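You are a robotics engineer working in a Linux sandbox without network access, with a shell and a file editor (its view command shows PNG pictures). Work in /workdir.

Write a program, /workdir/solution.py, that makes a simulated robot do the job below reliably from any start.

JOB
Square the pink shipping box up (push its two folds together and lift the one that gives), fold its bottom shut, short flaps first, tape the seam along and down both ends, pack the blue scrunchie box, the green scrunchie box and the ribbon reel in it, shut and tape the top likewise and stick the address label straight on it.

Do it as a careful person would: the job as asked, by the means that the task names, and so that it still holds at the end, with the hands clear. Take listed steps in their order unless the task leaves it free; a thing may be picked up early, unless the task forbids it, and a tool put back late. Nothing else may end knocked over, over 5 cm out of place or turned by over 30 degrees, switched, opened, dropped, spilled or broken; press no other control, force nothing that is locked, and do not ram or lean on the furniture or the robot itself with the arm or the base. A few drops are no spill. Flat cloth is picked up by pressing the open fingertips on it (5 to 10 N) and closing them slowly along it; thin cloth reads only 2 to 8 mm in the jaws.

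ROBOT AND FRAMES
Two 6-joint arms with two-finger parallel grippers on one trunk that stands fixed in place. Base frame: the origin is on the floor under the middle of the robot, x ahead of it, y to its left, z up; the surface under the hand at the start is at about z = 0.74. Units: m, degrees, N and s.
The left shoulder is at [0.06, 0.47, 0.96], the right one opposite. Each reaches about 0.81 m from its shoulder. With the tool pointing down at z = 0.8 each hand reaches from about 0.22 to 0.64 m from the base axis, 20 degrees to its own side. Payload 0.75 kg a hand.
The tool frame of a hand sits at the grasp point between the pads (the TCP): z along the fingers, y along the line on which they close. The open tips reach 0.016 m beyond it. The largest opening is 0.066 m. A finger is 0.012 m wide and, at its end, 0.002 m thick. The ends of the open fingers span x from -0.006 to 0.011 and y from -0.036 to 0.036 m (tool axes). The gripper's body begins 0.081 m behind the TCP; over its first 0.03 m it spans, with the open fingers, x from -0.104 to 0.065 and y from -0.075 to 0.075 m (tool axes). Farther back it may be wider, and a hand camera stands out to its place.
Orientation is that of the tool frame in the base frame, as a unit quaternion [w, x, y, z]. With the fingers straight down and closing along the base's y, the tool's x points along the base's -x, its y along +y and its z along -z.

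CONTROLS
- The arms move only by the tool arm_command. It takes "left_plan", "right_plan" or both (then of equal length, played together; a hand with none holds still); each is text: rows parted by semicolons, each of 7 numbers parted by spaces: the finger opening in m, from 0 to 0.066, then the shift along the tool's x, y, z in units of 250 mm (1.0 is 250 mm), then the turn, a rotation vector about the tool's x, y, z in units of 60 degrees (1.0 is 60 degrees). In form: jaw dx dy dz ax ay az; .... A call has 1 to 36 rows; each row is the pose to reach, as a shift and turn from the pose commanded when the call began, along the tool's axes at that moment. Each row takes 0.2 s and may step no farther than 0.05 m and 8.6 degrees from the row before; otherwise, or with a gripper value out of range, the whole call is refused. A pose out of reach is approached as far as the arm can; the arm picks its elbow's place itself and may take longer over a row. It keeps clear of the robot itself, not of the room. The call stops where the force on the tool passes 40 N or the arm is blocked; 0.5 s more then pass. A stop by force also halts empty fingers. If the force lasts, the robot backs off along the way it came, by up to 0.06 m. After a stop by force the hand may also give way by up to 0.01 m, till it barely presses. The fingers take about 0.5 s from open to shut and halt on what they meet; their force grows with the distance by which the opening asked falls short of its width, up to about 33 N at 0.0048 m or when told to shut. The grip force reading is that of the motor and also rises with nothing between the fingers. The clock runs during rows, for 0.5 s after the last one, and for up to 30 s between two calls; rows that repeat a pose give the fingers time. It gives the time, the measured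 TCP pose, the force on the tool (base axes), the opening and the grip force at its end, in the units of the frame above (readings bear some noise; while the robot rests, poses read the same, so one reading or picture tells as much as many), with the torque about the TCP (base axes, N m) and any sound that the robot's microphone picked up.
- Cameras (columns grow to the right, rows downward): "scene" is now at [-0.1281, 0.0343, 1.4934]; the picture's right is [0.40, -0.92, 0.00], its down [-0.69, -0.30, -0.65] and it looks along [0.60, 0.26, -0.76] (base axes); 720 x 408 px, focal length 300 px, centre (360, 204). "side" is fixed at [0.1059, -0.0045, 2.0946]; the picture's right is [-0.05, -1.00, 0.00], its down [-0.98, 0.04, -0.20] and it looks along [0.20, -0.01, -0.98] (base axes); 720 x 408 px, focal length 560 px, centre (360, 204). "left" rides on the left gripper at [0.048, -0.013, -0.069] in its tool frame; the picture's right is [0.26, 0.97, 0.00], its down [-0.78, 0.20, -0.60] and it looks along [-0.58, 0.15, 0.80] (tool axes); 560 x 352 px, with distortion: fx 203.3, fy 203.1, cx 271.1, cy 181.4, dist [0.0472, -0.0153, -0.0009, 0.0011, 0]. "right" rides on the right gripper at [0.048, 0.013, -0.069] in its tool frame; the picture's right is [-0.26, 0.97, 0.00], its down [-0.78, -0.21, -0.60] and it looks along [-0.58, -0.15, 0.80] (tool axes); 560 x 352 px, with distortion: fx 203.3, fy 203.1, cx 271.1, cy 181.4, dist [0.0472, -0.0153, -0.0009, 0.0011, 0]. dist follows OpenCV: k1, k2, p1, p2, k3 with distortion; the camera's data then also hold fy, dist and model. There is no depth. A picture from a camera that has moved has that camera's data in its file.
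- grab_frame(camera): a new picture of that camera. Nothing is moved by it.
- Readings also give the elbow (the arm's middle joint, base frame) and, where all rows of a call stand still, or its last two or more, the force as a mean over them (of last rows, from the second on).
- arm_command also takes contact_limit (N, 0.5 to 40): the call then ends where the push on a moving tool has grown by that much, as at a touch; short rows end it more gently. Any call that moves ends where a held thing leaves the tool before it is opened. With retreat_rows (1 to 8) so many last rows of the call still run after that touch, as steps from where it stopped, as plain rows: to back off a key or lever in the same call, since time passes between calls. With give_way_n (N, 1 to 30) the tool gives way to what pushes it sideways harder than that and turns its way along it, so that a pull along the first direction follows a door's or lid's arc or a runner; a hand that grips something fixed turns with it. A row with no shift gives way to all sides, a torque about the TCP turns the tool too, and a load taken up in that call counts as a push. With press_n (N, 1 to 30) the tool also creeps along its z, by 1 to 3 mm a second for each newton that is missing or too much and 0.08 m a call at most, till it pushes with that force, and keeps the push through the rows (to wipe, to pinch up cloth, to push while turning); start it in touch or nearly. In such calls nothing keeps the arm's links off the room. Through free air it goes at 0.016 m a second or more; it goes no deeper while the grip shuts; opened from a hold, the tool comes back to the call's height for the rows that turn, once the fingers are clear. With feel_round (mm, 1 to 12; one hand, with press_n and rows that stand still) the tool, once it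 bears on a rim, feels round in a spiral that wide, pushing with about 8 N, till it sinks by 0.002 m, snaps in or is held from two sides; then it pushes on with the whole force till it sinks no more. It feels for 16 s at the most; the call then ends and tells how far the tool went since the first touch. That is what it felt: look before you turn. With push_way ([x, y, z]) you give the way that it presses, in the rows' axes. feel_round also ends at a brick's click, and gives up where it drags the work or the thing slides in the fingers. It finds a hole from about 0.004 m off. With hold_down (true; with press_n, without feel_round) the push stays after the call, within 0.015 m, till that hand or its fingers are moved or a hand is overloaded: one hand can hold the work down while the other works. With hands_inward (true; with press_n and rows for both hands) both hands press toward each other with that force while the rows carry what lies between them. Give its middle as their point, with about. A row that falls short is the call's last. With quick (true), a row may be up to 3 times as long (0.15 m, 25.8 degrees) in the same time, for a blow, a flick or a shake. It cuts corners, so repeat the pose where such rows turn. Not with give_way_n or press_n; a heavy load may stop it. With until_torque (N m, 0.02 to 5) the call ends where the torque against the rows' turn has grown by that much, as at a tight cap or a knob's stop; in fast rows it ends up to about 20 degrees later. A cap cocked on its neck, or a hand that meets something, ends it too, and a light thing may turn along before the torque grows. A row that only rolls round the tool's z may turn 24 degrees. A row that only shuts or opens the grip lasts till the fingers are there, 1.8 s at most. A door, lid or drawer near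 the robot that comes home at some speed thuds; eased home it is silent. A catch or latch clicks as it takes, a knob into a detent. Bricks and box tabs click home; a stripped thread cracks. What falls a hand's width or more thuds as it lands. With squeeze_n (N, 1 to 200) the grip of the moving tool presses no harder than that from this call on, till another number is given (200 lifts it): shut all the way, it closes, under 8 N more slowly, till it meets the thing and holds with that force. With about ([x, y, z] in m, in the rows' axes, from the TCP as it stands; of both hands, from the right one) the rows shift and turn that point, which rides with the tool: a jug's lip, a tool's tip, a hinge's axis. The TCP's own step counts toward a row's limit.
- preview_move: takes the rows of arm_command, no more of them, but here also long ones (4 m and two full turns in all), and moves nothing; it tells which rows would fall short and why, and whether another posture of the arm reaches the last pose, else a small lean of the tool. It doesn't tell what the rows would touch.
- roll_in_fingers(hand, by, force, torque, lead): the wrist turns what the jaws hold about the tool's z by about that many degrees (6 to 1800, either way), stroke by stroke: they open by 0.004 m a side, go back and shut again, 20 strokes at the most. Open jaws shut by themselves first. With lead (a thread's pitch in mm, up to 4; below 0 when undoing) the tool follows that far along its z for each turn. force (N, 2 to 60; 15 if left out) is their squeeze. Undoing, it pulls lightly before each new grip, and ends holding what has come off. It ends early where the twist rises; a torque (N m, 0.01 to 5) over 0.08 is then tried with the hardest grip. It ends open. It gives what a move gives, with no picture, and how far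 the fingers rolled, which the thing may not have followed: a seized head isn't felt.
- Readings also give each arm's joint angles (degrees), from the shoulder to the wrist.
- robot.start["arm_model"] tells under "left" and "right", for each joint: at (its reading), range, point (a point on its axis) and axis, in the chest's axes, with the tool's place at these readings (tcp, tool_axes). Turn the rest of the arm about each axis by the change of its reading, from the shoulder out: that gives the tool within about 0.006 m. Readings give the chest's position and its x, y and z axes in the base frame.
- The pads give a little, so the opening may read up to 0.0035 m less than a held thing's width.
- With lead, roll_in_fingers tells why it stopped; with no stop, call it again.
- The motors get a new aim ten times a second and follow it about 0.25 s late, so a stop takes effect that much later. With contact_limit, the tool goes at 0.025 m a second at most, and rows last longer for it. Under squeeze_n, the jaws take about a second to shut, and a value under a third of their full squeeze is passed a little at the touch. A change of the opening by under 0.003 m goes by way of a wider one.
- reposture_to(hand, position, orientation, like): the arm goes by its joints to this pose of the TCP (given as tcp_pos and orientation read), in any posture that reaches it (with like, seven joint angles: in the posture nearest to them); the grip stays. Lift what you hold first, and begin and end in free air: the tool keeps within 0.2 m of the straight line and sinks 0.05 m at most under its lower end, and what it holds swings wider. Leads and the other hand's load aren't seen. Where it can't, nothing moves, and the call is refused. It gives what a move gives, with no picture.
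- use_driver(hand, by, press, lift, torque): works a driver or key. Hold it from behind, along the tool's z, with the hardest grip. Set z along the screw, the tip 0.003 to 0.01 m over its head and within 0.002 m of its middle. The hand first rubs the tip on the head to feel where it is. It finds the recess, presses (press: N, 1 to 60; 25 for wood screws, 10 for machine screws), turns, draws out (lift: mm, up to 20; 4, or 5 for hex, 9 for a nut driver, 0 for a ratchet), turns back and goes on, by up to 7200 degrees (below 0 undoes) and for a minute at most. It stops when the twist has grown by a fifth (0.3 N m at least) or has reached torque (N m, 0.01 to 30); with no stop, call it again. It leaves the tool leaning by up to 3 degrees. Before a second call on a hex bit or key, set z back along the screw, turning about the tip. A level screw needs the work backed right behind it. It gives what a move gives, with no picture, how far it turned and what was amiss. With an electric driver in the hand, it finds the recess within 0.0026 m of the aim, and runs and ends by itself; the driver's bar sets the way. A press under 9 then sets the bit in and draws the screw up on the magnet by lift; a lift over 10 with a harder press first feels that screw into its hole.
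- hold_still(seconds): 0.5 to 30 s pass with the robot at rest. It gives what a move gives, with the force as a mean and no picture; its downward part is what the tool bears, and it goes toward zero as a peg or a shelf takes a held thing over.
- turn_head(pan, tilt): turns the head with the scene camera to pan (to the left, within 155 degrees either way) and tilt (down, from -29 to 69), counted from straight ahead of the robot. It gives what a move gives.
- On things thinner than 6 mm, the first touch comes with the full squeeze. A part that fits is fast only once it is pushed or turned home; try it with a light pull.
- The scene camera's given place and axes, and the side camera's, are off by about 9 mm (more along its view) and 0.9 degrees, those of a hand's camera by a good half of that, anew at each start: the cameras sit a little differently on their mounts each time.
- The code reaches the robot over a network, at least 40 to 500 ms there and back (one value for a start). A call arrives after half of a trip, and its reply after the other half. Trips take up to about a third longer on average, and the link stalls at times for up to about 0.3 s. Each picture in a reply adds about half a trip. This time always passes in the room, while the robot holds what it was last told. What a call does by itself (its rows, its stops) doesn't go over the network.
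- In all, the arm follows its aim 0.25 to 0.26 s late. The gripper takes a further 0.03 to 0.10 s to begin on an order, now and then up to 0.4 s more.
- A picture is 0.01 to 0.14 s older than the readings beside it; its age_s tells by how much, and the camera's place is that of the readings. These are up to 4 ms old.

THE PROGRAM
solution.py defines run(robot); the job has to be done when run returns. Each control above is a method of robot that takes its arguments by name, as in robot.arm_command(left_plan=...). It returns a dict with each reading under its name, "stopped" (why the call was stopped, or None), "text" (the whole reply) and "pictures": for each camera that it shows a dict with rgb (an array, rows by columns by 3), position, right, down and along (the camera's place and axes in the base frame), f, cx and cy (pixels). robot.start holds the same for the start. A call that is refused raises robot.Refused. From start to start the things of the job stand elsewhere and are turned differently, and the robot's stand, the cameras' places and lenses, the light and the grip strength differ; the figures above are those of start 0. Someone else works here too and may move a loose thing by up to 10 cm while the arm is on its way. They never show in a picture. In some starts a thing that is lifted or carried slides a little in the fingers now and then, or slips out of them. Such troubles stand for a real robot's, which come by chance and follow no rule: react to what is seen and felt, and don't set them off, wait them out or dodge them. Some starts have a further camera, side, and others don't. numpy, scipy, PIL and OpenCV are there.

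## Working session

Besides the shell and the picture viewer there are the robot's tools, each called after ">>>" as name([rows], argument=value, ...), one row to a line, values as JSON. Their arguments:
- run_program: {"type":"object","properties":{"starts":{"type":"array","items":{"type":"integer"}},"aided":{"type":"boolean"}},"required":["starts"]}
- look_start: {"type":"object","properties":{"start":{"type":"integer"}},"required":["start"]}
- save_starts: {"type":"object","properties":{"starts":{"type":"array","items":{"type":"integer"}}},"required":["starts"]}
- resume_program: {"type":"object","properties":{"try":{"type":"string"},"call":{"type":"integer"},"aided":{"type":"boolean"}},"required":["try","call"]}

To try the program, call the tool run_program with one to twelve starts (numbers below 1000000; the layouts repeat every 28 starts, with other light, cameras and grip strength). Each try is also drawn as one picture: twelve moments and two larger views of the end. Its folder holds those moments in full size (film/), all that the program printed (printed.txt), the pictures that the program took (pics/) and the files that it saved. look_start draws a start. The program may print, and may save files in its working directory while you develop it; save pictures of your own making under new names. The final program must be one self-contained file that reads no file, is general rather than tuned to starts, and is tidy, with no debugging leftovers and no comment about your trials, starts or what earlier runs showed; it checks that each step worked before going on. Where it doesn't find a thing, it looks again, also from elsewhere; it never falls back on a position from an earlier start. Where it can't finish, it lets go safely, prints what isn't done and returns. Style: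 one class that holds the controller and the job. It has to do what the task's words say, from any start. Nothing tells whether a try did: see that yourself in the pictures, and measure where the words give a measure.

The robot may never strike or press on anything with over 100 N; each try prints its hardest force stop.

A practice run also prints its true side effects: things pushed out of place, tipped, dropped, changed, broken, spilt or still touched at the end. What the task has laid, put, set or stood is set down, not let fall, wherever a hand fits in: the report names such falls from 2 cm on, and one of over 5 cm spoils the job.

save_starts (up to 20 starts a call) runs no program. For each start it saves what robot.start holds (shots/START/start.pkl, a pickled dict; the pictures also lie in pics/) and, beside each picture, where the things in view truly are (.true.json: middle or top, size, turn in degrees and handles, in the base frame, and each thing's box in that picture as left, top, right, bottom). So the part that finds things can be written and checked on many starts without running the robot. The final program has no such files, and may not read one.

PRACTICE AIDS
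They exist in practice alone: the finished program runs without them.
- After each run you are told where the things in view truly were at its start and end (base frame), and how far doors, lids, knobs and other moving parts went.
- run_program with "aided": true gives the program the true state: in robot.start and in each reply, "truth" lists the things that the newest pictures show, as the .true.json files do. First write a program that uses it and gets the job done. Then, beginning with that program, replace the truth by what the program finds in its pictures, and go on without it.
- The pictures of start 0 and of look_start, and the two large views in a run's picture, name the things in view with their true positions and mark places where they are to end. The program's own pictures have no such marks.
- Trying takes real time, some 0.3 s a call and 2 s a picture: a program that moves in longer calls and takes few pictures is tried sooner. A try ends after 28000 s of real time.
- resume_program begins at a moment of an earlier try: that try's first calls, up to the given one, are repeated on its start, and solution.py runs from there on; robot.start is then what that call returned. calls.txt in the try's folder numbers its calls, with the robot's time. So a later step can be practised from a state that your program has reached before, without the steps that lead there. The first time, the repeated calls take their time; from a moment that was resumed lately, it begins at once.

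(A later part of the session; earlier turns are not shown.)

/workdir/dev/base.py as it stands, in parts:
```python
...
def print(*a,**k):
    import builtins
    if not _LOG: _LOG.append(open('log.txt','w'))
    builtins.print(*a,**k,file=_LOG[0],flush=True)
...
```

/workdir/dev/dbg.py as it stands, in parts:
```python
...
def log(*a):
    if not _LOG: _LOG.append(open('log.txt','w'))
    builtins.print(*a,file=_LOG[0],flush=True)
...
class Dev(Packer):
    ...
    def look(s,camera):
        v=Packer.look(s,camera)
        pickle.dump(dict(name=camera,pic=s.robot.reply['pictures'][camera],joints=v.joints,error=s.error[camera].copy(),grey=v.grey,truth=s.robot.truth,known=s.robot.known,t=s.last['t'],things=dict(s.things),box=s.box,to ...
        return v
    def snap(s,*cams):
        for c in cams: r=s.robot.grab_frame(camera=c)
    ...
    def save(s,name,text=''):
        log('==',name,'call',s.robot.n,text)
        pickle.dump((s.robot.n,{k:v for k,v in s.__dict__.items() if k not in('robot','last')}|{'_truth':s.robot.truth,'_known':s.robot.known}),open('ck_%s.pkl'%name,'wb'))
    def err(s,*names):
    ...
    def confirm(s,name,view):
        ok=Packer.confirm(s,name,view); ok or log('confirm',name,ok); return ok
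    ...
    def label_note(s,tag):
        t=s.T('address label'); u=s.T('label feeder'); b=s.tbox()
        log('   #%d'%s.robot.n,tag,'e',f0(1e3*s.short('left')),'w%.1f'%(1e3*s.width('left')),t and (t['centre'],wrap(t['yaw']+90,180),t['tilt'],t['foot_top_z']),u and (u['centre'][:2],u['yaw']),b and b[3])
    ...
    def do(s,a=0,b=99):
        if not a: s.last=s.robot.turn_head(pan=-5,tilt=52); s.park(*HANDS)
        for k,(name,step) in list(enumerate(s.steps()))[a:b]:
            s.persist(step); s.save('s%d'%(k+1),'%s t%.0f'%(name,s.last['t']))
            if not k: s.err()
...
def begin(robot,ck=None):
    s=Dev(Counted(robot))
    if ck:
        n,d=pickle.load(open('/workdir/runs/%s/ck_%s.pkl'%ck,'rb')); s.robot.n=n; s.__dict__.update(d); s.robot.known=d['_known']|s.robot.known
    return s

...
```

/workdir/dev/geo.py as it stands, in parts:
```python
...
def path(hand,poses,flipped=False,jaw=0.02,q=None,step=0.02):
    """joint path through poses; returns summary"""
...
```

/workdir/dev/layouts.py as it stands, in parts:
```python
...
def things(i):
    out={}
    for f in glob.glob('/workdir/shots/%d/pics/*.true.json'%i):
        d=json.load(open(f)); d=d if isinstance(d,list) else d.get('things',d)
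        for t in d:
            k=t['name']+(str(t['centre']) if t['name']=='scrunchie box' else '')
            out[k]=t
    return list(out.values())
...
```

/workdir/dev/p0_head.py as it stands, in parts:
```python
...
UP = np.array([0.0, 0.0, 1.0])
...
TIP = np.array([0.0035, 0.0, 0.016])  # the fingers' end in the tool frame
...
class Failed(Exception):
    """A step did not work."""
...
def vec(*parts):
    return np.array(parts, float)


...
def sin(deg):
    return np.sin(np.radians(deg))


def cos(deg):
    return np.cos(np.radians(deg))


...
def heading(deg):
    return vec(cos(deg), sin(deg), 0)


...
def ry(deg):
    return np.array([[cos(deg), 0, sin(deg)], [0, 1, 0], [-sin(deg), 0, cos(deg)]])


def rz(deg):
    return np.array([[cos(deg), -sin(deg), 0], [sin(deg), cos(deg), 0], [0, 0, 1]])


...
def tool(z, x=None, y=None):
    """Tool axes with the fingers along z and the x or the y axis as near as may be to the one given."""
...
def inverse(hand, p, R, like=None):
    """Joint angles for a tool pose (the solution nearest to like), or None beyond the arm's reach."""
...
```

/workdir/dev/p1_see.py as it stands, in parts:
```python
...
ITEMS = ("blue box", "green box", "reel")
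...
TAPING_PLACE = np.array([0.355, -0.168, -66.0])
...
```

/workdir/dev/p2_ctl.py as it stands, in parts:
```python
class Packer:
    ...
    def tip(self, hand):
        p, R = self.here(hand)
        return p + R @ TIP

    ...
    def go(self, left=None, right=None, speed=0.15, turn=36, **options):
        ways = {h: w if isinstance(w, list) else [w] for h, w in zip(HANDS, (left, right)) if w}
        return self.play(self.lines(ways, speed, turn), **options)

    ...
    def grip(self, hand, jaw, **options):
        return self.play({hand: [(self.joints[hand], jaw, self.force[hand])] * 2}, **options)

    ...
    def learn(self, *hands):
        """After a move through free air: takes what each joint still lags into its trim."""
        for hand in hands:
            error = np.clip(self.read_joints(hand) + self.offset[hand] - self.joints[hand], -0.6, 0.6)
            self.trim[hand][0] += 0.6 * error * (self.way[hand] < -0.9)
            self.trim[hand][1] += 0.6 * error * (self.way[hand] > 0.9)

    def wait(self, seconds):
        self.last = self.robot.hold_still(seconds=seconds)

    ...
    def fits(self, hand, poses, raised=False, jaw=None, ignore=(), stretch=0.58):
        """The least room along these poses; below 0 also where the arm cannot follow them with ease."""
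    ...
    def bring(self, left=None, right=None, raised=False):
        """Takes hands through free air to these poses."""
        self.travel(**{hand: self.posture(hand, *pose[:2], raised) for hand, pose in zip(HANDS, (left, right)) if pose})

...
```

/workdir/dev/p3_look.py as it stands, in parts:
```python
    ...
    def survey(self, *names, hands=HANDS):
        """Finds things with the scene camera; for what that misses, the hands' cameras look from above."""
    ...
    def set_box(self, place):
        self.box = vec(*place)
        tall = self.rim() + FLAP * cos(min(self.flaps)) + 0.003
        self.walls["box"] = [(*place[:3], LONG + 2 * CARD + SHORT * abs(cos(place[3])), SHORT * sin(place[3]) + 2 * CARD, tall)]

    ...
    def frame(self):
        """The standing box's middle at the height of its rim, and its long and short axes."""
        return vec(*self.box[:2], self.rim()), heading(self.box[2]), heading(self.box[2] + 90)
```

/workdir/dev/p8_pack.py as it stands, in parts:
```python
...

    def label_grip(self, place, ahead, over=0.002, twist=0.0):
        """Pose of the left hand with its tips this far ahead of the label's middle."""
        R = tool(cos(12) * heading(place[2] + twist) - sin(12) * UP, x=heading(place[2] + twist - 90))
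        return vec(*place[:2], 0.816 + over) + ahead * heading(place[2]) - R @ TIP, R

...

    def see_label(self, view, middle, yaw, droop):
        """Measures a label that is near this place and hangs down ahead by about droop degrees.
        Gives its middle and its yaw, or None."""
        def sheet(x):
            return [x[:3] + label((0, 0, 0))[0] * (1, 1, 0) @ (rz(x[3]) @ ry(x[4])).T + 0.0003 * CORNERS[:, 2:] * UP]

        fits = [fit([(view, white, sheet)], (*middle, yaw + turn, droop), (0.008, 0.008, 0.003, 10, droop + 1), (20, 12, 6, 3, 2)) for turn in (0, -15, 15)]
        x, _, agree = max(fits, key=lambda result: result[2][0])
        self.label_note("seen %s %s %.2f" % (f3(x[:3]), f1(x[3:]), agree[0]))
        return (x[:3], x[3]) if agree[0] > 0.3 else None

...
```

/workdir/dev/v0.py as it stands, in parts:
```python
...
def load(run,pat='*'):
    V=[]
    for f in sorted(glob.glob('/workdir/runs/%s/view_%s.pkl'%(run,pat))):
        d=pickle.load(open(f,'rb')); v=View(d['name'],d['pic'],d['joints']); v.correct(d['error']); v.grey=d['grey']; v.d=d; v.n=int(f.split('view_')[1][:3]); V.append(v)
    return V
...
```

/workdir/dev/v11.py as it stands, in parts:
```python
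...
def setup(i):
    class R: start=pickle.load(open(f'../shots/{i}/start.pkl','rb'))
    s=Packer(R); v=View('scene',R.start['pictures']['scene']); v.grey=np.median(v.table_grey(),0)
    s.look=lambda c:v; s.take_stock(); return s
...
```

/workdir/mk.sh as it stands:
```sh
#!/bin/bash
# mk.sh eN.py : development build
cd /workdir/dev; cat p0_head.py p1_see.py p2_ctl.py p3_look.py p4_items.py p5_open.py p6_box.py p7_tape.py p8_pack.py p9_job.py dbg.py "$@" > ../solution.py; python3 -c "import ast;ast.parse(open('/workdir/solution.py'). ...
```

```bash
cd /workdir/dev; cat > v20.py <<'E'
from v0 import *
from layouts import things
exec(open('p2_ctl.py').read()+open('p3_look.py').read()+open('p4_items.py').read()+open('p5_open.py').read())
exec(open('v11.py').read().split('\n',3)[3].split("if __name__")[0])
def lg(place,ahead=-0.014,aside=0.0127,over=0,roll=0,swing=0,pitch=15,sx=1):
    f,s=heading(place[2]),heading(place[2]+90)
    R=tool(cos(pitch)*f-sin(pitch)*UP,x=sx*s)@rz(roll)@ry(swing)
    return vec(*place[:2],0.8155+over)+ahead*f+aside*s-R@TIP,R
import os
if not os.path.exists('../tmp/setups.pkl'):
    D={}
    for i in range(28):
        s=setup(i); D[i]=(s.things,s.walls,s.edges,s.leaflet)
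    pickle.dump(D,open('../tmp/setups.pkl','wb'))
D=pickle.load(open('../tmp/setups.pkl','rb'))
def mk(i):
    class R: start=pickle.load(open(f'../shots/{i}/start.pkl','rb'))
    s=Packer(R); s.things,s.walls,s.edges,s.leaflet=[x.copy() if hasattr(x,'copy') else x for x in D[i]]; return s
if __name__=='__main__':
  for i in range(28):
    s=mk(i); L=s.things['label']
    def F(sw,**k): return 1e3*max(-.099,s.fits('left',[lg(L,a,roll=r,swing=sw,**k) for a,r in((-.05,0),(-.014,0),(-.014,20),(-.014,-20))],False,0.02,['label'],0.59))
    fresh=F(0)
    for n in (*ITEMS,'flat box'): del s.walls[n]
    s.upright=True; s.flaps=(90,)*4; s.set_box((*TAPING_PLACE,90))
    q=inverse('left',*lg(L))
    print(i,'%.2f %.2f %3.0f'%tuple(L),'fresh %.0f'%fresh,[int(F(sw)) for sw in(-30,-15,0,15,30)],q is not None and q.round())
E
python3 v20.py; grep -n "^def footprint" -A14 p1_see.py; grep -n "^[A-Z_, ]* = " p1_see.py
```

```text
0 0.59 0.15  -5 fresh 10 [-99, 16, 23, 12, -99] [  44.   47.   99. -128.   51.   63.]
1 0.51 0.06   1 fresh -6 [5, 16, -3, -24, -99] [  61.   51.   89. -102.   61.   50.]
2 0.52 0.08 -27 fresh 12 [-35, -99, 13, 12, 1] [  47.   43.  110. -155.   50.   78.]
3 0.57 0.19  15 fresh 5 [5, 16, 23, 12, -99] [  49.   49.   95. -102.   63.   53.]
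4 0.56 0.12   2 fresh -8 [5, 16, 23, 12, -99] [  52.   49.   95. -111.   57.   55.]
5 0.59 0.09  -1 fresh -1 [-99, 16, 23, 12, -99] [  50.   53.   84. -111.   52.   49.]
6 0.55 0.07  -0 fresh -6 [5, 16, 1, -15, -99] [  56.   53.   85. -106.   56.   48.]
7 0.54 0.21 -25 fresh -99 [-36, -10, -99, 12, 1] [  28.   39.  123. -177.   57.   89.]
8 0.58 0.06   1 fresh -3 [5, 16, -3, -99, -99] [  54.   56.   77. -104.   55.   43.]
9 0.58 0.12  15 fresh 1 [5, 16, 21, -99, -99] [ 53.  57.  76. -93.  64.  40.]
10 0.57 0.11   0 fresh 9 [-99, 16, 23, 12, -99] [  51.   49.   93. -114.   55.   55.]
11 0.57 0.15 -10 fresh 19 [-99, 16, 23, 12, 1] [  43.   45.  105. -137.   51.   69.]
12 0.52 0.07   0 fresh 21 [5, 16, 9, -15, -99] [  58.   51.   89. -105.   59.   50.]
13 0.51 0.17   1 fresh 0 [-99, 16, 23, 12, 1] [  51.   42.  113. -120.   61.   68.]
14 0.56 0.16  32 fresh -2 [5, 16, 23, -99, -99] [ 54.  59.  72. -81.  77.  39.]
15 0.57 0.11  15 fresh 7 [5, 16, 10, -99, -99] [ 54.  56.  79. -94.  64.  42.]
16 0.54 0.04  12 fresh 10 [5, -11, -19, -99, -99] [ 61.  62.  64. -87.  68.  33.]
17 0.56 0.10  10 fresh 7 [5, 16, 2, -99, -99] [ 55.  54.  81. -97.  62.  44.]
18 0.44 0.14   1 fresh -6 [-7, -5, 1, 0, 1] [  64.   41.  115. -106.   67.   67.]
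19 0.41 0.18  20 fresh -6 [-42, -15, -2, 0, 1] [ 69.  43. 111. -84.  76.  62.]
20 0.48 0.16  -5 fresh 12 [-99, 14, 14, 12, 1] [  55.   40.  119. -123.   62.   72.]
21 0.54 0.19  -5 fresh -6 [-99, 16, 23, 12, 1] [  44.   41.  116. -134.   58.   73.]
22 0.53 0.23  -5 fresh -5 [-99, -99, 23, 12, 1] [  41.   39.  123. -140.   60.   78.]
23 0.55 0.06   1 fresh -3 [5, 16, -3, -99, -99] [  56.   54.   82. -104.   57.   46.]
24 0.53 0.18  10 fresh -2 [5, 16, 23, 12, 1] [  51.   45.  105. -108.   63.   60.]
25 0.52 0.11  30 fresh -11 [5, 0, -6, -99, -99] [ 60.  62.  65. -78.  82.  35.]
26 0.61 0.19   5 fresh 10 [-99, 16, 23, 12, -99] [  42.   48.   98. -119.   54.   59.]
27 0.56 0.04  -1 fresh -1 [5, 12, -6, -99, -99] [  56.   56.   76. -103.   54.   42.]
65:def footprint(name, place):
66-    """Upright blocks (see gap_to) that enclose a thing."""
67-    parts = {"flat box": [(0, 0, 0.36, 0.246, 0.753)], "reel": [(0, 0, 0.052, 0.052, 0.767)],
68-             "label": [(0.052, 0, 0.118, 0.12, 0.816), (0, 0, 0.06, 0.076, 0.817)],
69-             "gun": [(0.035, 0.008, 0.104, 0.104, 0.798), (-0.089, -0.017, 0.13, 0.026, 0.783), (0.12, -0.03, 0.07, 0.06, 0.798)]}
70-    return [(*(place[:2] + (rz(place[2]) @ vec(u, v, 0))[:2]), place[2], length, width, top)
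71-            for u, v, length, width, top in parts.get(name, [(0, 0, 0.105, 0.052, 0.774)])]
72-
73-
74-def fingertips(p, R):
75-    """The ends of the open fingers of a tool in this pose."""
76-    return [p + np.array([(x, side * (0.0325 + y), 0.016 - d) for d in (0, 0.028)
77-                          for x in (-0.0013 - 0.2 * d, 0.0085 + 0.24 * d) for y in (0, 0.0017 + 0.34 * d)]) @ R.T
78-            for side in (-1, 1)]
79-
3:LONG, SHORT, CARD, FLAP = 0.21, 0.15, 0.0035, 0.075
4:CORNERS = np.array([[i, j, k] for i in (0, 1) for j in (0, 1) for k in (0, 1)], float)
311:ITEMS = ("blue box", "green box", "reel")
312:PACKING = (30, 0.023)  # a hand's lean on an item, and how far off the middle it holds it
313:HOLDS = (PACKING, (15, 0.012), (0, 0), (44, 0.023), (30, 0.04))
314:FLAT_PLACE = np.array([0.395, -0.18, -79.0])  # the best place to open the box
315:STANDING_PLACE = np.array([0.38, -0.13, -75.0])
316:SQUARE_PLACE = np.array([0.355, -0.105, -58.0])
317:TAPING_PLACE = np.array([0.355, -0.168, -66.0])
318:PACKING_PLACE = np.array([0.335, -0.075, -90.0])
319:END = LONG / 2 + CARD  # from the box's middle to the outside of an end wall
320:GUN_GRIP = np.array([-0.045, -0.017, 0.766])  # the TCP's place on a gun that lies at the origin
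321:ROLLER = np.array([0.138, -0.058, 0.769])
323:THINGS = {
```

```bash
cd /workdir/dev; cat > v21.py <<'E'
exec(open('v20.py').read().split("if __name__")[0])
for i in range(28):
    s=mk(i); L=s.things['label']
    def F(sw,**k): return int(1e3*max(-.099,s.fits('left',[lg(L,a,roll=r,swing=sw,**k) for a,r in((-.05,0),(-.014,0),(-.014,15),(-.014,-15))],False,0.02,['label'],0.59)))
    fresh=[F(0,sx=sx,pitch=p,aside=a) for sx,a in((1,.0127),(-1,-.0127)) for p in(15,25)]
    for n in (*ITEMS,'flat box'): del s.walls[n]
    s.upright=True; s.flaps=(90,)*4; s.set_box((*TAPING_PLACE,90))
    print(i,'%.2f %.2f %3.0f'%tuple(L),'fresh',fresh,[F(0,sx=sx,pitch=p,aside=a) for sx,a in((1,.0127),(-1,-.0127)) for p in(15,25)])
c,e,n=s.frame()
for yaw in(-60,-66,-72):
  for sx in(1,-1):
    for pitch in(25,35,45,55):
        q=inverse('left',*lg((*(c-.033*n)[:2],yaw),over=.026,pitch=pitch,sx=sx,aside=sx*.0127)); print(yaw,sx,pitch,q.round(),end=' | ')
    print()
E
python3 v21.py
```

```text
Traceback (most recent call last):
  File "/workdir/dev/v21.py", line 1, in <module>
    exec(open('v20.py').read().split("if __name__")[0])
    ~~~~^^^^^^^^^^^^^^^^^^^^^^^^^^^^^^^^^^^^^^^^^^^^^^^
  File "<string>", line 4
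    exec(open('v11.py').read().split('\n',3)[3].split("
                                                      ^
SyntaxError: unterminated string literal (detected at line 4)
```

```bash
cd /workdir/dev; sed -i '1s/.*/exec(open("v20.py").read().rsplit("\\nif __name__",1)[0])/' v21.py; python3 v21.py
```

```text
0 0.59 0.15  -5 fresh [11, 27, 6, 22] [23, 44, 23, 44]
1 0.51 0.06   1 fresh [-5, 10, -10, 10] [-3, 1, 21, 23]
2 0.52 0.08 -27 fresh [12, 14, -20, -12] [13, 14, -20, -12]
3 0.57 0.19  15 fresh [1, 18, 7, 24] [23, 44, 23, 44]
4 0.56 0.12   2 fresh [-9, 10, -10, 10] [23, 44, 23, 44]
5 0.59 0.09  -1 fresh [-1, 14, 1, 18] [23, 34, 23, 44]
6 0.55 0.07  -0 fresh [-5, 12, -5, 14] [2, 7, 23, 31]
7 0.54 0.21 -25 fresh [-99, -99, -99, -99] [-99, -99, -99, -99]
8 0.58 0.06   1 fresh [-2, 14, 2, -99] [-3, 20, 20, -99]
9 0.58 0.12  15 fresh [1, 19, 1, 20] [21, 33, 21, 20]
10 0.57 0.11   0 fresh [6, 25, 6, 20] [23, 44, 23, 33]
11 0.57 0.15 -10 fresh [23, 38, 23, 36] [23, 44, 23, 43]
12 0.52 0.07   0 fresh [21, 26, 23, 39] [9, 8, 23, 36]
13 0.51 0.17   1 fresh [0, 18, 0, 19] [23, 44, 23, 44]
14 0.56 0.16  32 fresh [-2, 14, -5, 14] [23, 44, 23, 44]
15 0.57 0.11  15 fresh [3, 23, 1, 15] [10, 26, 23, 44]
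16 0.54 0.04  12 fresh [10, 26, -99, -99] [-18, -5, -99, -99]
17 0.56 0.10  10 fresh [5, 17, 6, 22] [2, 20, 23, 44]
18 0.44 0.14   1 fresh [-6, 10, -5, 10] [4, 36, 4, 36]
19 0.41 0.18  20 fresh [-5, 14, -5, 12] [-2, 25, -3, 20]
20 0.48 0.16  -5 fresh [14, 26, 8, 21] [14, 44, 14, 44]
21 0.54 0.19  -5 fresh [-5, 10, -5, 12] [23, 44, 23, 44]
22 0.53 0.23  -5 fresh [-4, 14, 3, 18] [23, 44, 23, 26]
23 0.55 0.06   1 fresh [-2, 12, -1, 12] [-3, 2, 23, 37]
24 0.53 0.18  10 fresh [-1, 14, 3, 20] [23, 44, 23, 44]
25 0.52 0.11  30 fresh [-10, 10, -99, -99] [-6, 19, -99, -99]
26 0.61 0.19   5 fresh [9, 21, 0, 14] [23, 44, 23, 35]
27 0.56 0.04  -1 fresh [0, 18, 1, -99] [-6, -3, 23, -99]
-60 1 25 [  70.   47.   82. -145.   16.   60.] | -60 1 35 [ 70.  46.  76. -66.   9. -18.] | -60 1 45 [ 69.  48.  66. -18.  22. -67.] | -60 1 55 [ 69.  53.  52.  -8.  41. -77.] | 
-60 -1 25 [  72.   48.   80. -138.   17. -125.] | -60 -1 35 [ 72.  47.  74. -66.  11. 163.] | -60 -1 45 [ 71.  49.  65. -20.  24. 117.] | -60 -1 55 [ 71.  54.  50.  -9.  42. 106.] | 
-66 1 25 [  68.   47.   82. -174.   14.   85.] | -66 1 35 [ 68.  46.  76. -23.   3. -66.] | -66 1 45 [ 67.  48.  66.  -3.  21. -86.] | -66 1 55 [ 67.  53.  52.  -1.  40. -88.] | 
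-66 -1 25 [  70.   47.   82. -166.   14. -102.] | -66 -1 35 [ 70.  46.  76. -43.   4. 135.] | -66 -1 45 [69. 48. 66. -7. 21. 99.] | -66 -1 55 [69. 53. 52. -3. 41. 95.] | 
-72 1 25 [ 65.  47.  81. 155.  15. 112.] | -72 1 35 [  65.   46.   75.   58.    6. -152.] | -72 1 45 [  66.   48.   66.   12.   22. -106.] | -72 1 55 [ 66.  53.  51.   5.  41. -99.] | 
-72 -1 25 [ 67.  47.  82. 162.  15. -75.] | -72 -1 35 [67. 46. 76. 51.  5. 36.] | -72 -1 45 [68. 48. 66.  9. 21. 79.] | -72 -1 55 [68. 53. 52.  4. 40. 84.] | 
```

```bash
cd /workdir/dev; python3 - <<'E'
s=open('p8_pack.py').read()
a=s.index("    def label_grip("); b=s.index("    def see_label(")
s=s[:a]+'''    def label_grip(self, middle, yaw, hold, back=0.0, roll=0.0):
        """Pose of the left hand on the near edge of a label that lies there. hold gives the side on which
        it is pinched, how steeply the fingers point down, and how far they are swung round."""
        side, pitch, swing = hold
        ahead, aside = heading(yaw), side * heading(yaw + 90)
        R = tool(cos(pitch) * ahead - sin(pitch) * UP, x=aside) @ rz(roll) @ ry(swing)
        return middle - (PINCH[0] + back) * ahead + PINCH[1] * aside - R @ TIP, R

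    def take_label(self, attempt):
        """Pinches the label's free edge and rocks it loose from its feeder; gives the hold (see label_grip)."""
        self.survey("label")
        seen = self.things["label"]
        self.jaw["left"] = 0.02
        self.bring(left=(vec(*seen[:2], 0.9) - 0.085 * heading(seen[2]), tool(0.2 * heading(seen[2]) - UP, x=-heading(seen[2]))))
        if not self.confirm("label", self.look("left")):
            raise Failed("the label is no longer where it was")
        self.err("label")
        middle, yaw = vec(*self.things["label"][:2], 0.8155), self.things["label"][2]

        def room(hold):
            way = [self.label_grip(middle, yaw, hold, back, roll) for back, roll in ((0.035, 0), (0, 0), (0, 20), (0, -20))]
            return min(self.fits("left", way, ignore=["label"], stretch=0.59), 0.01)

        hold = max(((side, pitch, swing) for swing in (0, 15, -15, 30, -30) for pitch in PITCHES for side in (1, -1)), key=room)
        log('hold',hold,room(hold))
        self.bring(left=self.label_grip(middle + 0.03 * UP, yaw, hold, 0.05))
        self.go(left=[self.label_grip(middle, yaw, hold, 0.035)], speed=0.08)
        self.learn("left")
        self.go(left=[self.label_grip(middle, yaw, hold)], speed=0.05)
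        self.grip("left", 0)
        self.label_note("shut")
        for roll in (12, -12, 20, -20, 30, -30):
            self.go(left=[self.label_grip(middle, yaw, hold, roll=roll)], speed=0.04, turn=15)
            self.label_note("rolled %d" % roll)
            self.go(left=[self.label_grip(middle, yaw, hold)], speed=0.04, turn=15)
            self.label_note("back")
            level = self.tip("left")[2]
            self.go(left=[self.label_grip(middle + 0.007 * UP, yaw, hold)], speed=0.04)
            self.label_note("lifted %.1f" % (1e3 * (self.tip("left")[2] - level)))
            if self.tip("left")[2] > level + 0.0035:
                self.go(left=[self.label_grip(middle + 0.03 * UP, yaw, hold), self.label_grip(middle + 0.07 * UP, yaw, hold, 0.05)], speed=0.06)
                return hold
            self.go(left=[self.label_grip(middle, yaw, hold)], speed=0.04)
        self.go(left=[(None, None, 0.02)] * 3 + [self.label_grip(middle, yaw, hold, 0.04)], speed=0.05)
        raise Failed("the label does not come off its feeder")

'''+s[b:]
open('p8_pack.py','w').write(s)
s=open('p1_see.py').read()
s=s.replace("ROLLER = np.array([0.138, -0.058, 0.769])\n","ROLLER = np.array([0.138, -0.058, 0.769])\nPINCH = (0.014, 0.0127)  # how far before and beside its middle the fingertips hold the label\nPITCHES = (15, 25)\n")
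open('p1_see.py','w').write(s)
E
cat > e47.py <<'E'
TRIES=1
def main(robot):
    s=begin(robot); s.do(0,1)
    hold=s.take_label(0); s.snap('scene'); s.label_note('out'); s.save('l')
    for k in range(3): s.wait(2); s.label_note('w')
    s.snap('left')
E
../mk.sh e47.py; W=0.002 python3 dry.py 11; tail -8 ../tmp/dry/log.txt
```

```text
dry ok, t 29
TIGHT left label -4 [0.545 0.162 0.819] ['take_label', 'main', 'run', '<module>']
   #17 back e [-0 0 -3] w2.0 ([0.555, 0.15, 0.816], -8.0, 0, [0.815, 0.816]) ([0.608, 0.142], -98.0) -90.0
   #18 lifted 12.8 e [-0 0 3] w2.0 ([0.555, 0.15, 0.816], -8.0, 0, [0.815, 0.816]) ([0.608, 0.142], -98.0) -90.0
   #20 out e [-1 0 3] w2.0 ([0.555, 0.15, 0.816], -8.0, 0, [0.815, 0.816]) ([0.608, 0.142], -98.0) -90.0
== l call 20 
   #21 w e [-1 0 3] w2.0 ([0.555, 0.15, 0.816], -8.0, 0, [0.815, 0.816]) ([0.608, 0.142], -98.0) -90.0
   #22 w e [-1 0 3] w2.0 ([0.555, 0.15, 0.816], -8.0, 0, [0.815, 0.816]) ([0.608, 0.142], -98.0) -90.0
   #23 w e [-1 0 3] w2.0 ([0.555, 0.15, 0.816], -8.0, 0, [0.815, 0.816]) ([0.608, 0.142], -98.0) -90.0
```

>>> run_program(starts=[0,2,11,12,24,9], aided=true)

```text
start 0: the program ran to its end; ended at 140 s after 59 calls; force stops 0; side effects: order label is still touched; picture: runs/078_start0/film.png
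truly, at the start (base frame, m): pink shipping box middle [0.386, -0.09, 0.742], turned -88.0 degrees; scrunchie box middle [0.313, 0.212, 0.757], turned 85.0 degrees; pink shipping box inside top [0.344, -0.091, 0.818], turned -88.0 degrees; scrunchie box middle [0.499, 0.237, 0.757], turned 128.0 degrees; ribbon reel middle [0.44, 0.104, 0.753], turned -57.0 degrees; address label middle [0.59, 0.163, 0.816], turned -96.0 degrees; pink shipping box left bottom flap middle [0.302, -0.063, 0.748], turned to 0.0 degrees (shut 90.0, open 0.0); pink shipping box left wall middle [0.385, -0.06, 0.748], turned to 2.0 degrees (shut 90.0, open 0.0); pink shipping box front bottom flap middle [0.299, -0.093, 0.742], turned to 0.0 degrees (shut 90.0, open 0.0); pink shipping box left top flap middle [0.467, -0.057, 0.748], turned to 0.0 degrees (shut 90.0, open 0.0); pink shipping box front top flap middle [0.472, -0.087, 0.742], turned to 0.0 degrees (shut 90.0, open 0.0); pink shipping box back wall middle [0.391, -0.239, 0.751], turned to 178.0 degrees (shut 90.0, open 0.0); pink shipping box back bottom flap middle [0.305, -0.243, 0.751], turned to 0.0 degrees (shut 90.0, open 0.0); pink shipping box back top flap middle [0.477, -0.236, 0.751], turned to 0.0 degrees (shut 90.0, open 0.0); label feeder middle [0.643, 0.157, 0.777], turned -96.0 degrees
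truly, at the end (base frame, m): scrunchie box middle [0.313, 0.212, 0.757], turned 85.0 degrees; pink shipping box inside top [0.344, -0.091, 0.818], turned -88.0 degrees; scrunchie box middle [0.499, 0.237, 0.757], turned 128.0 degrees; ribbon reel middle [0.44, 0.104, 0.753], turned -57.0 degrees; address label middle [0.533, 0.17, 0.896], turned -97.0 degrees; label feeder middle [0.642, 0.157, 0.777], turned -97.0 degrees; pink shipping box left top flap middle [0.467, -0.057, 0.748], turned to 0.0 degrees (shut 90.0, open 0.0); pink shipping box left wall middle [0.385, -0.06, 0.748], turned to 2.0 degrees (shut 90.0, open 0.0); pink shipping box front top flap middle [0.472, -0.087, 0.742], turned to 0.0 degrees (shut 90.0, open 0.0); pink shipping box left bottom flap middle [0.302, -0.063, 0.748], turned to 0.0 degrees (shut 90.0, open 0.0); tissue paper pack middle [0.807, 0.217, 0.754], turned -94.0 degrees; red tape gun middle [0.424, -0.445, 0.769], turned 8.0 degrees; pink shipping box front bottom flap middle [0.299, -0.093, 0.742], turned to 0.0 degrees (shut 90.0, open 0.0); pink shipping box back bottom flap middle [0.305, -0.243, 0.751], turned to 0.0 degrees (shut 90.0, open 0.0); desk lamp switch middle [0.773, 0.433, 0.882], slid to -0.0 (shut 0.0, open 0.002); pink shipping box back wall middle [0.391, -0.239, 0.751], turned to 178.0 degrees (shut 90.0, open 0.0)
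truly, parts that move: pink shipping box left bottom flap turns from 90 (shut) to 0 (open) degrees: 0 at the start, 0 to 0 on the way, 0 at the end; pink shipping box left wall turns from 90 (shut) to 0 (open) degrees: 2 at the start, 2 to 2 on the way, 2 at the end; pink shipping box front bottom flap turns from 90 (shut) to 0 (open) degrees: 0 at the start, 0 to 0 on the way, 0 at the end; pink shipping box left top flap turns from 90 (shut) to 0 (open) degrees: 0 at the start, 0 to 0 on the way, 0 at the end; pink shipping box front top flap turns from 90 (shut) to 0 (open) degrees: 0 at the start, 0 to 0 on the way, 0 at the end; pink shipping box back wall turns from 90 (shut) to 0 (open) degrees: 178 at the start, 178 to 178 on the way, 178 at the end; pink shipping box back bottom flap turns from 90 (shut) to 0 (open) degrees: 0 at the start, 0 to 0 on the way, 0 at the end; pink shipping box back top flap turns from 90 (shut) to 0 (open) degrees: 0 at the start, 0 to 0 on the way, 0 at the end

start 2: the program ran to its end; ended at 122 s after 54 calls; force stops 0; side effects: order label is still touched; picture: runs/078_start2/film.png
truly, at the start (base frame, m): pink shipping box middle [0.406, -0.26, 0.742], turned -112.0 degrees; scrunchie box middle [0.311, 0.069, 0.757], turned 95.0 degrees; pink shipping box inside top [0.367, -0.244, 0.818], turned -112.0 degrees; scrunchie box middle [0.482, -0.093, 0.757], turned 5.0 degrees; ribbon reel middle [0.419, 0.078, 0.753], turned 59.0 degrees; address label middle [0.508, 0.072, 0.816], turned -115.0 degrees; pink shipping box back wall middle [0.349, -0.399, 0.751], turned to 178.0 degrees (shut 90.0, open 0.0); pink shipping box back top flap middle [0.429, -0.431, 0.751], turned to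 0.0 degrees (shut 90.0, open 0.0); pink shipping box left wall middle [0.417, -0.232, 0.748], turned to 2.0 degrees (shut 90.0, open 0.0); pink shipping box front top flap middle [0.486, -0.292, 0.742], turned to 0.0 degrees (shut 90.0, open 0.0); pink shipping box left top flap middle [0.493, -0.263, 0.748], turned to 0.0 degrees (shut 90.0, open 0.0); pink shipping box back bottom flap middle [0.269, -0.366, 0.751], turned to 0.0 degrees (shut 90.0, open 0.0); label feeder middle [0.556, 0.05, 0.777], turned -115.0 degrees; pink shipping box front bottom flap middle [0.326, -0.227, 0.742], turned to 0.0 degrees (shut 90.0, open 0.0); pink shipping box left bottom flap middle [0.341, -0.201, 0.748], turned to 0.0 degrees (shut 90.0, open 0.0); red tape gun middle [0.426, -0.597, 0.769], turned 11.0 degrees
truly, at the end (base frame, m): scrunchie box middle [0.311, 0.069, 0.757], turned 95.0 degrees; pink shipping box inside top [0.367, -0.244, 0.818], turned -112.0 degrees; scrunchie box middle [0.482, -0.093, 0.757], turned 5.0 degrees; ribbon reel middle [0.419, 0.078, 0.753], turned 59.0 degrees; address label middle [0.461, 0.096, 0.89], turned -115.0 degrees; label feeder middle [0.556, 0.05, 0.777], turned -115.0 degrees; pink shipping box back bottom flap middle [0.269, -0.366, 0.751], turned to 0.0 degrees (shut 90.0, open 0.0); pink shipping box back wall middle [0.349, -0.399, 0.751], turned to 178.0 degrees (shut 90.0, open 0.0); pink shipping box left bottom flap middle [0.341, -0.201, 0.748], turned to 0.0 degrees (shut 90.0, open 0.0); yellow rag middle [0.543, 0.458, 0.863], its own corners [[0.454, 0.53, 0.863], [0.472, 0.373, 0.863], [0.628, 0.388, 0.866], [0.611, 0.544, 0.863]], 100% lying open; pink shipping box back top flap middle [0.429, -0.431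, 0.751], turned to 0.0 degrees (shut 90.0, open 0.0); pink shipping box left wall middle [0.417, -0.232, 0.748], turned to 2.0 degrees (shut 90.0, open 0.0); desk lamp switch middle [0.773, 0.283, 0.882], slid to -0.0 (shut 0.0, open 0.002); desk lamp middle [0.701, 0.33, 1.088], turned -90.0 degrees; pink shipping box front bottom flap middle [0.326, -0.227, 0.742], turned to 0.0 degrees (shut 90.0, open 0.0); tissue paper pack middle [0.807, 0.067, 0.754], turned -94.0 degrees
truly, parts that move: pink shipping box back wall turns from 90 (shut) to 0 (open) degrees: 178 at the start, 178 to 178 on the way, 178 at the end; pink shipping box back top flap turns from 90 (shut) to 0 (open) degrees: 0 at the start, 0 to 0 on the way, 0 at the end; pink shipping box left wall turns from 90 (shut) to 0 (open) degrees: 2 at the start, 2 to 2 on the way, 2 at the end; pink shipping box front top flap turns from 90 (shut) to 0 (open) degrees: 0 at the start, 0 to 0 on the way, 0 at the end; pink shipping box left top flap turns from 90 (shut) to 0 (open) degrees: 0 at the start, 0 to 0 on the way, 0 at the end; pink shipping box back bottom flap turns from 90 (shut) to 0 (open) degrees: 0 at the start, 0 to 0 on the way, 0 at the end; pink shipping box front bottom flap turns from 90 (shut) to 0 (open) degrees: 0 at the start, 0 to 0 on the way, 0 at the end; pink shipping box left bottom flap turns from 90 (shut) to 0 (open) degrees: 0 at the start, 0 to 0 on the way, 0 at the end

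start 11: the program ran to its end; ended at 129 s after 55 calls; force stops 0; side effects: order label is still touched; picture: runs/078_start11/film.png
truly, at the start (base frame, m): pink shipping box middle [0.421, -0.162, 0.742], turned -90.0 degrees; scrunchie box middle [0.285, 0.004, 0.757], turned -149.0 degrees; pink shipping box inside top [0.379, -0.162, 0.818], turned -90.0 degrees; scrunchie box middle [0.295, 0.177, 0.757], turned -127.0 degrees; ribbon reel middle [0.416, 0.067, 0.753], turned 90.0 degrees; address label middle [0.555, 0.15, 0.816], turned -98.0 degrees; pink shipping box left bottom flap middle [0.338, -0.132, 0.748], turned to 0.0 degrees (shut 90.0, open 0.0); pink shipping box front bottom flap middle [0.334, -0.162, 0.742], turned to 0.0 degrees (shut 90.0, open 0.0); pink shipping box left wall middle [0.421, -0.132, 0.748], turned to 2.0 degrees (shut 90.0, open 0.0); pink shipping box left top flap middle [0.503, -0.132, 0.748], turned to 0.0 degrees (shut 90.0, open 0.0); pink shipping box back bottom flap middle [0.334, -0.312, 0.751], turned to 0.0 degrees (shut 90.0, open 0.0); pink shipping box front top flap middle [0.507, -0.163, 0.742], turned to 0.0 degrees (shut 90.0, open 0.0); pink shipping box back wall middle [0.421, -0.312, 0.751], turned to 178.0 degrees (shut 90.0, open 0.0); pink shipping box right bottom flap middle [0.338, -0.342, 0.744], turned to -0.0 degrees (shut 90.0, open 0.0); pink shipping box back top flap middle [0.507, -0.312, 0.751], turned to 0.0 degrees (shut 90.0, open 0.0); label feeder middle [0.608, 0.142, 0.777], turned -98.0 degrees
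truly, at the end (base frame, m): pink shipping box middle [0.421, -0.162, 0.742], turned -90.0 degrees; scrunchie box middle [0.285, 0.004, 0.757], turned -149.0 degrees; pink shipping box inside top [0.379, -0.162, 0.818], turned -90.0 degrees; scrunchie box middle [0.295, 0.177, 0.757], turned -127.0 degrees; ribbon reel middle [0.416, 0.067, 0.753], turned 90.0 degrees; address label middle [0.504, 0.163, 0.893], turned -98.0 degrees; label feeder middle [0.608, 0.142, 0.777], turned -98.0 degrees; tissue paper pack middle [0.757, 0.167, 0.754], turned -94.0 degrees; pink shipping box left top flap middle [0.503, -0.132, 0.748], turned to 0.0 degrees (shut 90.0, open 0.0); red tape gun middle [0.362, -0.497, 0.769], turned 14.0 degrees; pink shipping box left wall middle [0.421, -0.132, 0.748], turned to 2.0 degrees (shut 90.0, open 0.0); desk lamp middle [0.651, 0.43, 1.088], turned -90.0 degrees; pink shipping box right bottom flap middle [0.338, -0.342, 0.744], turned to -0.0 degrees (shut 90.0, open 0.0); pink shipping box back bottom flap middle [0.334, -0.312, 0.751], turned to 0.0 degrees (shut 90.0, open 0.0); pink shipping box left bottom flap middle [0.338, -0.132, 0.748], turned to 0.0 degrees (shut 90.0, open 0.0); pink shipping box front top flap middle [0.507, -0.163, 0.742], turned to 0.0 degrees (shut 90.0, open 0.0)
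truly, parts that move: pink shipping box left bottom flap turns from 90 (shut) to 0 (open) degrees: 0 at the start, 0 to 0 on the way, 0 at the end; pink shipping box front bottom flap turns from 90 (shut) to 0 (open) degrees: 0 at the start, 0 to 0 on the way, 0 at the end; pink shipping box left wall turns from 90 (shut) to 0 (open) degrees: 2 at the start, 2 to 2 on the way, 2 at the end; pink shipping box left top flap turns from 90 (shut) to 0 (open) degrees: 0 at the start, 0 to 0 on the way, 0 at the end; pink shipping box back bottom flap turns from 90 (shut) to 0 (open) degrees: 0 at the start, 0 to 0 on the way, 0 at the end; pink shipping box front top flap turns from 90 (shut) to 0 (open) degrees: 0 at the start, 0 to 0 on the way, 0 at the end; pink shipping box back wall turns from 90 (shut) to 0 (open) degrees: 178 at the start, 178 to 178 on the way, 178 at the end; pink shipping box right bottom flap turns from 90 (shut) to 0 (open) degrees: -0 at the start, -0 to -0 on the way, -0 at the end

start 12: the program ran to its end; ended at 119 s after 56 calls; force stops 0; side effects: order label is still touched; picture: runs/078_start12/film.png
truly, at the start (base frame, m): pink shipping box middle [0.367, -0.193, 0.742], turned -90.0 degrees; scrunchie box middle [0.247, 0.112, 0.757], turned -87.0 degrees; pink shipping box inside top [0.325, -0.193, 0.818], turned -90.0 degrees; scrunchie box middle [0.331, 0.188, 0.757], turned 89.0 degrees; ribbon reel middle [0.528, -0.097, 0.753], turned 179.0 degrees; address label middle [0.53, 0.082, 0.816], turned -90.0 degrees; label feeder middle [0.583, 0.082, 0.777], turned -90.0 degrees; pink shipping box left wall middle [0.367, -0.163, 0.748], turned to 2.0 degrees (shut 90.0, open 0.0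); pink shipping box back wall middle [0.367, -0.343, 0.751], turned to 178.0 degrees (shut 90.0, open 0.0); pink shipping box left bottom flap middle [0.285, -0.163, 0.748], turned to 0.0 degrees (shut 90.0, open 0.0); pink shipping box front bottom flap middle [0.281, -0.193, 0.742], turned to 0.0 degrees (shut 90.0, open 0.0); pink shipping box back bottom flap middle [0.281, -0.343, 0.751], turned to 0.0 degrees (shut 90.0, open 0.0); pink shipping box left top flap middle [0.449, -0.163, 0.748], turned to 0.0 degrees (shut 90.0, open 0.0); pink shipping box front top flap middle [0.453, -0.193, 0.742], turned to 0.0 degrees (shut 90.0, open 0.0); pink shipping box back top flap middle [0.453, -0.343, 0.751], turned to 0.0 degrees (shut 90.0, open 0.0); yellow rag middle [0.494, 0.508, 0.863], its own corners [[0.404, 0.58, 0.863], [0.422, 0.423, 0.863], [0.578, 0.438, 0.866], [0.561, 0.594, 0.863]], 100% lying open
truly, at the end (base frame, m): pink shipping box middle [0.367, -0.193, 0.742], turned -90.0 degrees; scrunchie box middle [0.247, 0.112, 0.757], turned -87.0 degrees; pink shipping box inside top [0.325, -0.193, 0.818], turned -90.0 degrees; scrunchie box middle [0.331, 0.188, 0.757], turned 89.0 degrees; ribbon reel middle [0.528, -0.097, 0.753], turned 179.0 degrees; address label middle [0.475, 0.086, 0.892], turned -89.0 degrees; label feeder middle [0.583, 0.082, 0.777], turned -90.0 degrees; pink shipping box left top flap middle [0.449, -0.163, 0.748], turned to 0.0 degrees (shut 90.0, open 0.0); pink shipping box left wall middle [0.367, -0.163, 0.748], turned to 2.0 degrees (shut 90.0, open 0.0); pink shipping box front top flap middle [0.453, -0.193, 0.742], turned to 0.0 degrees (shut 90.0, open 0.0); pink shipping box back bottom flap middle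 [0.281, -0.343, 0.751], turned to 0.0 degrees (shut 90.0, open 0.0); pink shipping box left bottom flap middle [0.285, -0.163, 0.748], turned to 0.0 degrees (shut 90.0, open 0.0); tissue paper pack middle [0.757, 0.117, 0.754], turned -94.0 degrees; pink shipping box back wall middle [0.367, -0.343, 0.751], turned to 178.0 degrees (shut 90.0, open 0.0); desk lamp switch middle [0.723, 0.333, 0.882], slid to -0.0 (shut 0.0, open 0.002); pink shipping box front bottom flap middle [0.281, -0.193, 0.742], turned to 0.0 degrees (shut 90.0, open 0.0)
truly, parts that move: pink shipping box left wall turns from 90 (shut) to 0 (open) degrees: 2 at the start, 2 to 2 on the way, 2 at the end; pink shipping box back wall turns from 90 (shut) to 0 (open) degrees: 178 at the start, 178 to 178 on the way, 178 at the end; pink shipping box left bottom flap turns from 90 (shut) to 0 (open) degrees: 0 at the start, 0 to 0 on the way, 0 at the end; pink shipping box front bottom flap turns from 90 (shut) to 0 (open) degrees: 0 at the start, 0 to 0 on the way, 0 at the end; pink shipping box back bottom flap turns from 90 (shut) to 0 (open) degrees: 0 at the start, 0 to 0 on the way, 0 at the end; pink shipping box left top flap turns from 90 (shut) to 0 (open) degrees: 0 at the start, 0 to 0 on the way, 0 at the end; pink shipping box front top flap turns from 90 (shut) to 0 (open) degrees: 0 at the start, 0 to 0 on the way, 0 at the end; pink shipping box back top flap turns from 90 (shut) to 0 (open) degrees: 0 at the start, 0 to 0 on the way, 0 at the end

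start 24: the program ran to its end; ended at 135 s after 55 calls; force stops 0; side effects: order label is still touched; picture: runs/078_start24/film.png
truly, at the start (base frame, m): pink shipping box middle [0.347, -0.151, 0.742], turned -86.0 degrees; scrunchie box middle [0.295, 0.054, 0.757], turned 103.0 degrees; pink shipping box inside top [0.305, -0.154, 0.818], turned -86.0 degrees; scrunchie box middle [0.363, 0.217, 0.757], turned 163.0 degrees; ribbon reel middle [0.402, 0.046, 0.753], turned 134.0 degrees; address label middle [0.535, 0.17, 0.816], turned -81.0 degrees; pink shipping box left wall middle [0.345, -0.121, 0.748], turned to 2.0 degrees (shut 90.0, open 0.0); pink shipping box left top flap middle [0.427, -0.115, 0.748], turned to 0.0 degrees (shut 90.0, open 0.0); pink shipping box left bottom flap middle [0.262, -0.127, 0.748], turned to 0.0 degrees (shut 90.0, open 0.0); label feeder middle [0.588, 0.179, 0.777], turned -81.0 degrees; pink shipping box front bottom flap middle [0.261, -0.158, 0.742], turned to 0.0 degrees (shut 90.0, open 0.0); pink shipping box back wall middle [0.358, -0.301, 0.751], turned to 178.0 degrees (shut 90.0, open 0.0); pink shipping box back bottom flap middle [0.272, -0.307, 0.751], turned to 0.0 degrees (shut 90.0, open 0.0); pink shipping box front top flap middle [0.433, -0.145, 0.742], turned to 0.0 degrees (shut 90.0, open 0.0); pink shipping box back top flap middle [0.444, -0.294, 0.751], turned to 0.0 degrees (shut 90.0, open 0.0); red tape gun middle [0.397, -0.486, 0.769], turned 16.0 degrees
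truly, at the end (base frame, m): scrunchie box middle [0.295, 0.054, 0.757], turned 103.0 degrees; pink shipping box inside top [0.305, -0.154, 0.818], turned -86.0 degrees; scrunchie box middle [0.363, 0.217, 0.757], turned 163.0 degrees; ribbon reel middle [0.402, 0.046, 0.753], turned 134.0 degrees; address label middle [0.486, 0.164, 0.889], turned -80.0 degrees; label feeder middle [0.588, 0.179, 0.777], turned -81.0 degrees; pink shipping box left top flap middle [0.427, -0.115, 0.748], turned to 0.0 degrees (shut 90.0, open 0.0); tissue paper pack middle [0.757, 0.167, 0.754], turned -94.0 degrees; desk lamp switch middle [0.723, 0.383, 0.882], slid to -0.0 (shut 0.0, open 0.002); pink shipping box left wall middle [0.345, -0.121, 0.748], turned to 2.0 degrees (shut 90.0, open 0.0); pink shipping box back bottom flap middle [0.272, -0.307, 0.751], turned to 0.0 degrees (shut 90.0, open 0.0); pink shipping box front top flap middle [0.433, -0.145, 0.742], turned to 0.0 degrees (shut 90.0, open 0.0); red tape gun middle [0.397, -0.486, 0.769], turned 16.0 degrees; pink shipping box back wall middle [0.358, -0.301, 0.751], turned to 178.0 degrees (shut 90.0, open 0.0); desk lamp middle [0.651, 0.43, 1.088], turned -90.0 degrees; pink shipping box left bottom flap middle [0.262, -0.127, 0.748], turned to 0.0 degrees (shut 90.0, open 0.0)
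truly, parts that move: pink shipping box left wall turns from 90 (shut) to 0 (open) degrees: 2 at the start, 2 to 2 on the way, 2 at the end; pink shipping box left top flap turns from 90 (shut) to 0 (open) degrees: 0 at the start, 0 to 0 on the way, 0 at the end; pink shipping box left bottom flap turns from 90 (shut) to 0 (open) degrees: 0 at the start, 0 to 0 on the way, 0 at the end; pink shipping box front bottom flap turns from 90 (shut) to 0 (open) degrees: 0 at the start, 0 to 0 on the way, 0 at the end; pink shipping box back wall turns from 90 (shut) to 0 (open) degrees: 178 at the start, 178 to 178 on the way, 178 at the end; pink shipping box back bottom flap turns from 90 (shut) to 0 (open) degrees: 0 at the start, 0 to 0 on the way, 0 at the end; pink shipping box front top flap turns from 90 (shut) to 0 (open) degrees: 0 at the start, 0 to 0 on the way, 0 at the end; pink shipping box back top flap turns from 90 (shut) to 0 (open) degrees: 0 at the start, 0 to 0 on the way, 0 at the end

start 9: the program ran to its end; ended at 143 s after 56 calls; force stops 0; side effects: order label is still touched; picture: runs/078_start9/film.png
truly, at the start (base frame, m): pink shipping box middle [0.36, -0.153, 0.742], turned -82.0 degrees; scrunchie box middle [0.282, 0.148, 0.757], turned -79.0 degrees; pink shipping box inside top [0.319, -0.159, 0.818], turned -82.0 degrees; scrunchie box middle [0.376, 0.165, 0.757], turned -84.0 degrees; ribbon reel middle [0.404, 0.048, 0.753], turned 36.0 degrees; address label middle [0.577, 0.107, 0.816], turned -62.0 degrees; pink shipping box left wall middle [0.356, -0.123, 0.748], turned to 2.0 degrees (shut 90.0, open 0.0); pink shipping box back wall middle [0.381, -0.301, 0.751], turned to 178.0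 degrees (shut 90.0, open 0.0); pink shipping box left top flap middle [0.438, -0.112, 0.748], turned to 0.0 degrees (shut 90.0, open 0.0); pink shipping box front top flap middle [0.446, -0.141, 0.742], turned to 0.0 degrees (shut 90.0, open 0.0); pink shipping box left bottom flap middle [0.274, -0.134, 0.748], turned to 0.0 degrees (shut 90.0, open 0.0); pink shipping box front bottom flap middle [0.275, -0.165, 0.742], turned to 0.0 degrees (shut 90.0, open 0.0); pink shipping box back top flap middle [0.466, -0.289, 0.751], turned to 0.0 degrees (shut 90.0, open 0.0); pink shipping box back bottom flap middle [0.295, -0.313, 0.751], turned to 0.0 degrees (shut 90.0, open 0.0); red tape gun middle [0.416, -0.496, 0.769], turned 19.0 degrees; shipping box leaflet middle [0.742, -0.233, 0.873], turned -93.0 degrees
truly, at the end (base frame, m): scrunchie box middle [0.282, 0.148, 0.757], turned -79.0 degrees; pink shipping box inside top [0.319, -0.159, 0.818], turned -82.0 degrees; scrunchie box middle [0.376, 0.165, 0.757], turned -84.0 degrees; ribbon reel middle [0.404, 0.048, 0.753], turned 36.0 degrees; address label middle [0.531, 0.085, 0.892], turned -62.0 degrees; label feeder middle [0.624, 0.132, 0.777], turned -62.0 degrees; pink shipping box left top flap middle [0.438, -0.112, 0.748], turned to 0.0 degrees (shut 90.0, open 0.0); pink shipping box front top flap middle [0.446, -0.141, 0.742], turned to 0.0 degrees (shut 90.0, open 0.0); pink shipping box left wall middle [0.356, -0.123, 0.748], turned to 2.0 degrees (shut 90.0, open 0.0); pink shipping box left bottom flap middle [0.274, -0.134, 0.748], turned to 0.0 degrees (shut 90.0, open 0.0); pink shipping box back bottom flap middle [0.295, -0.313, 0.751], turned to 0.0 degrees (shut 90.0, open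 0.0); tissue paper pack middle [0.807, 0.167, 0.754], turned -94.0 degrees; red tape gun middle [0.416, -0.496, 0.769], turned 19.0 degrees; pink shipping box front bottom flap middle [0.275, -0.165, 0.742], turned to 0.0 degrees (shut 90.0, open 0.0); pink shipping box back wall middle [0.381, -0.301, 0.751], turned to 178.0 degrees (shut 90.0, open 0.0); shipping box leaflet middle [0.742, -0.233, 0.873], turned -93.0 degrees
truly, parts that move: pink shipping box left wall turns from 90 (shut) to 0 (open) degrees: 2 at the start, 2 to 2 on the way, 2 at the end; pink shipping box back wall turns from 90 (shut) to 0 (open) degrees: 178 at the start, 178 to 178 on the way, 178 at the end; pink shipping box left top flap turns from 90 (shut) to 0 (open) degrees: 0 at the start, 0 to 0 on the way, 0 at the end; pink shipping box front top flap turns from 90 (shut) to 0 (open) degrees: 0 at the start, 0 to 0 on the way, 0 at the end; pink shipping box left bottom flap turns from 90 (shut) to 0 (open) degrees: 0 at the start, 0 to 0 on the way, 0 at the end; pink shipping box front bottom flap turns from 90 (shut) to 0 (open) degrees: 0 at the start, 0 to 0 on the way, 0 at the end; pink shipping box back top flap turns from 90 (shut) to 0 (open) degrees: 0 at the start, 0 to 0 on the way, 0 at the end; pink shipping box back bottom flap turns from 90 (shut) to 0 (open) degrees: 0 at the start, 0 to 0 on the way, 0 at the end
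```

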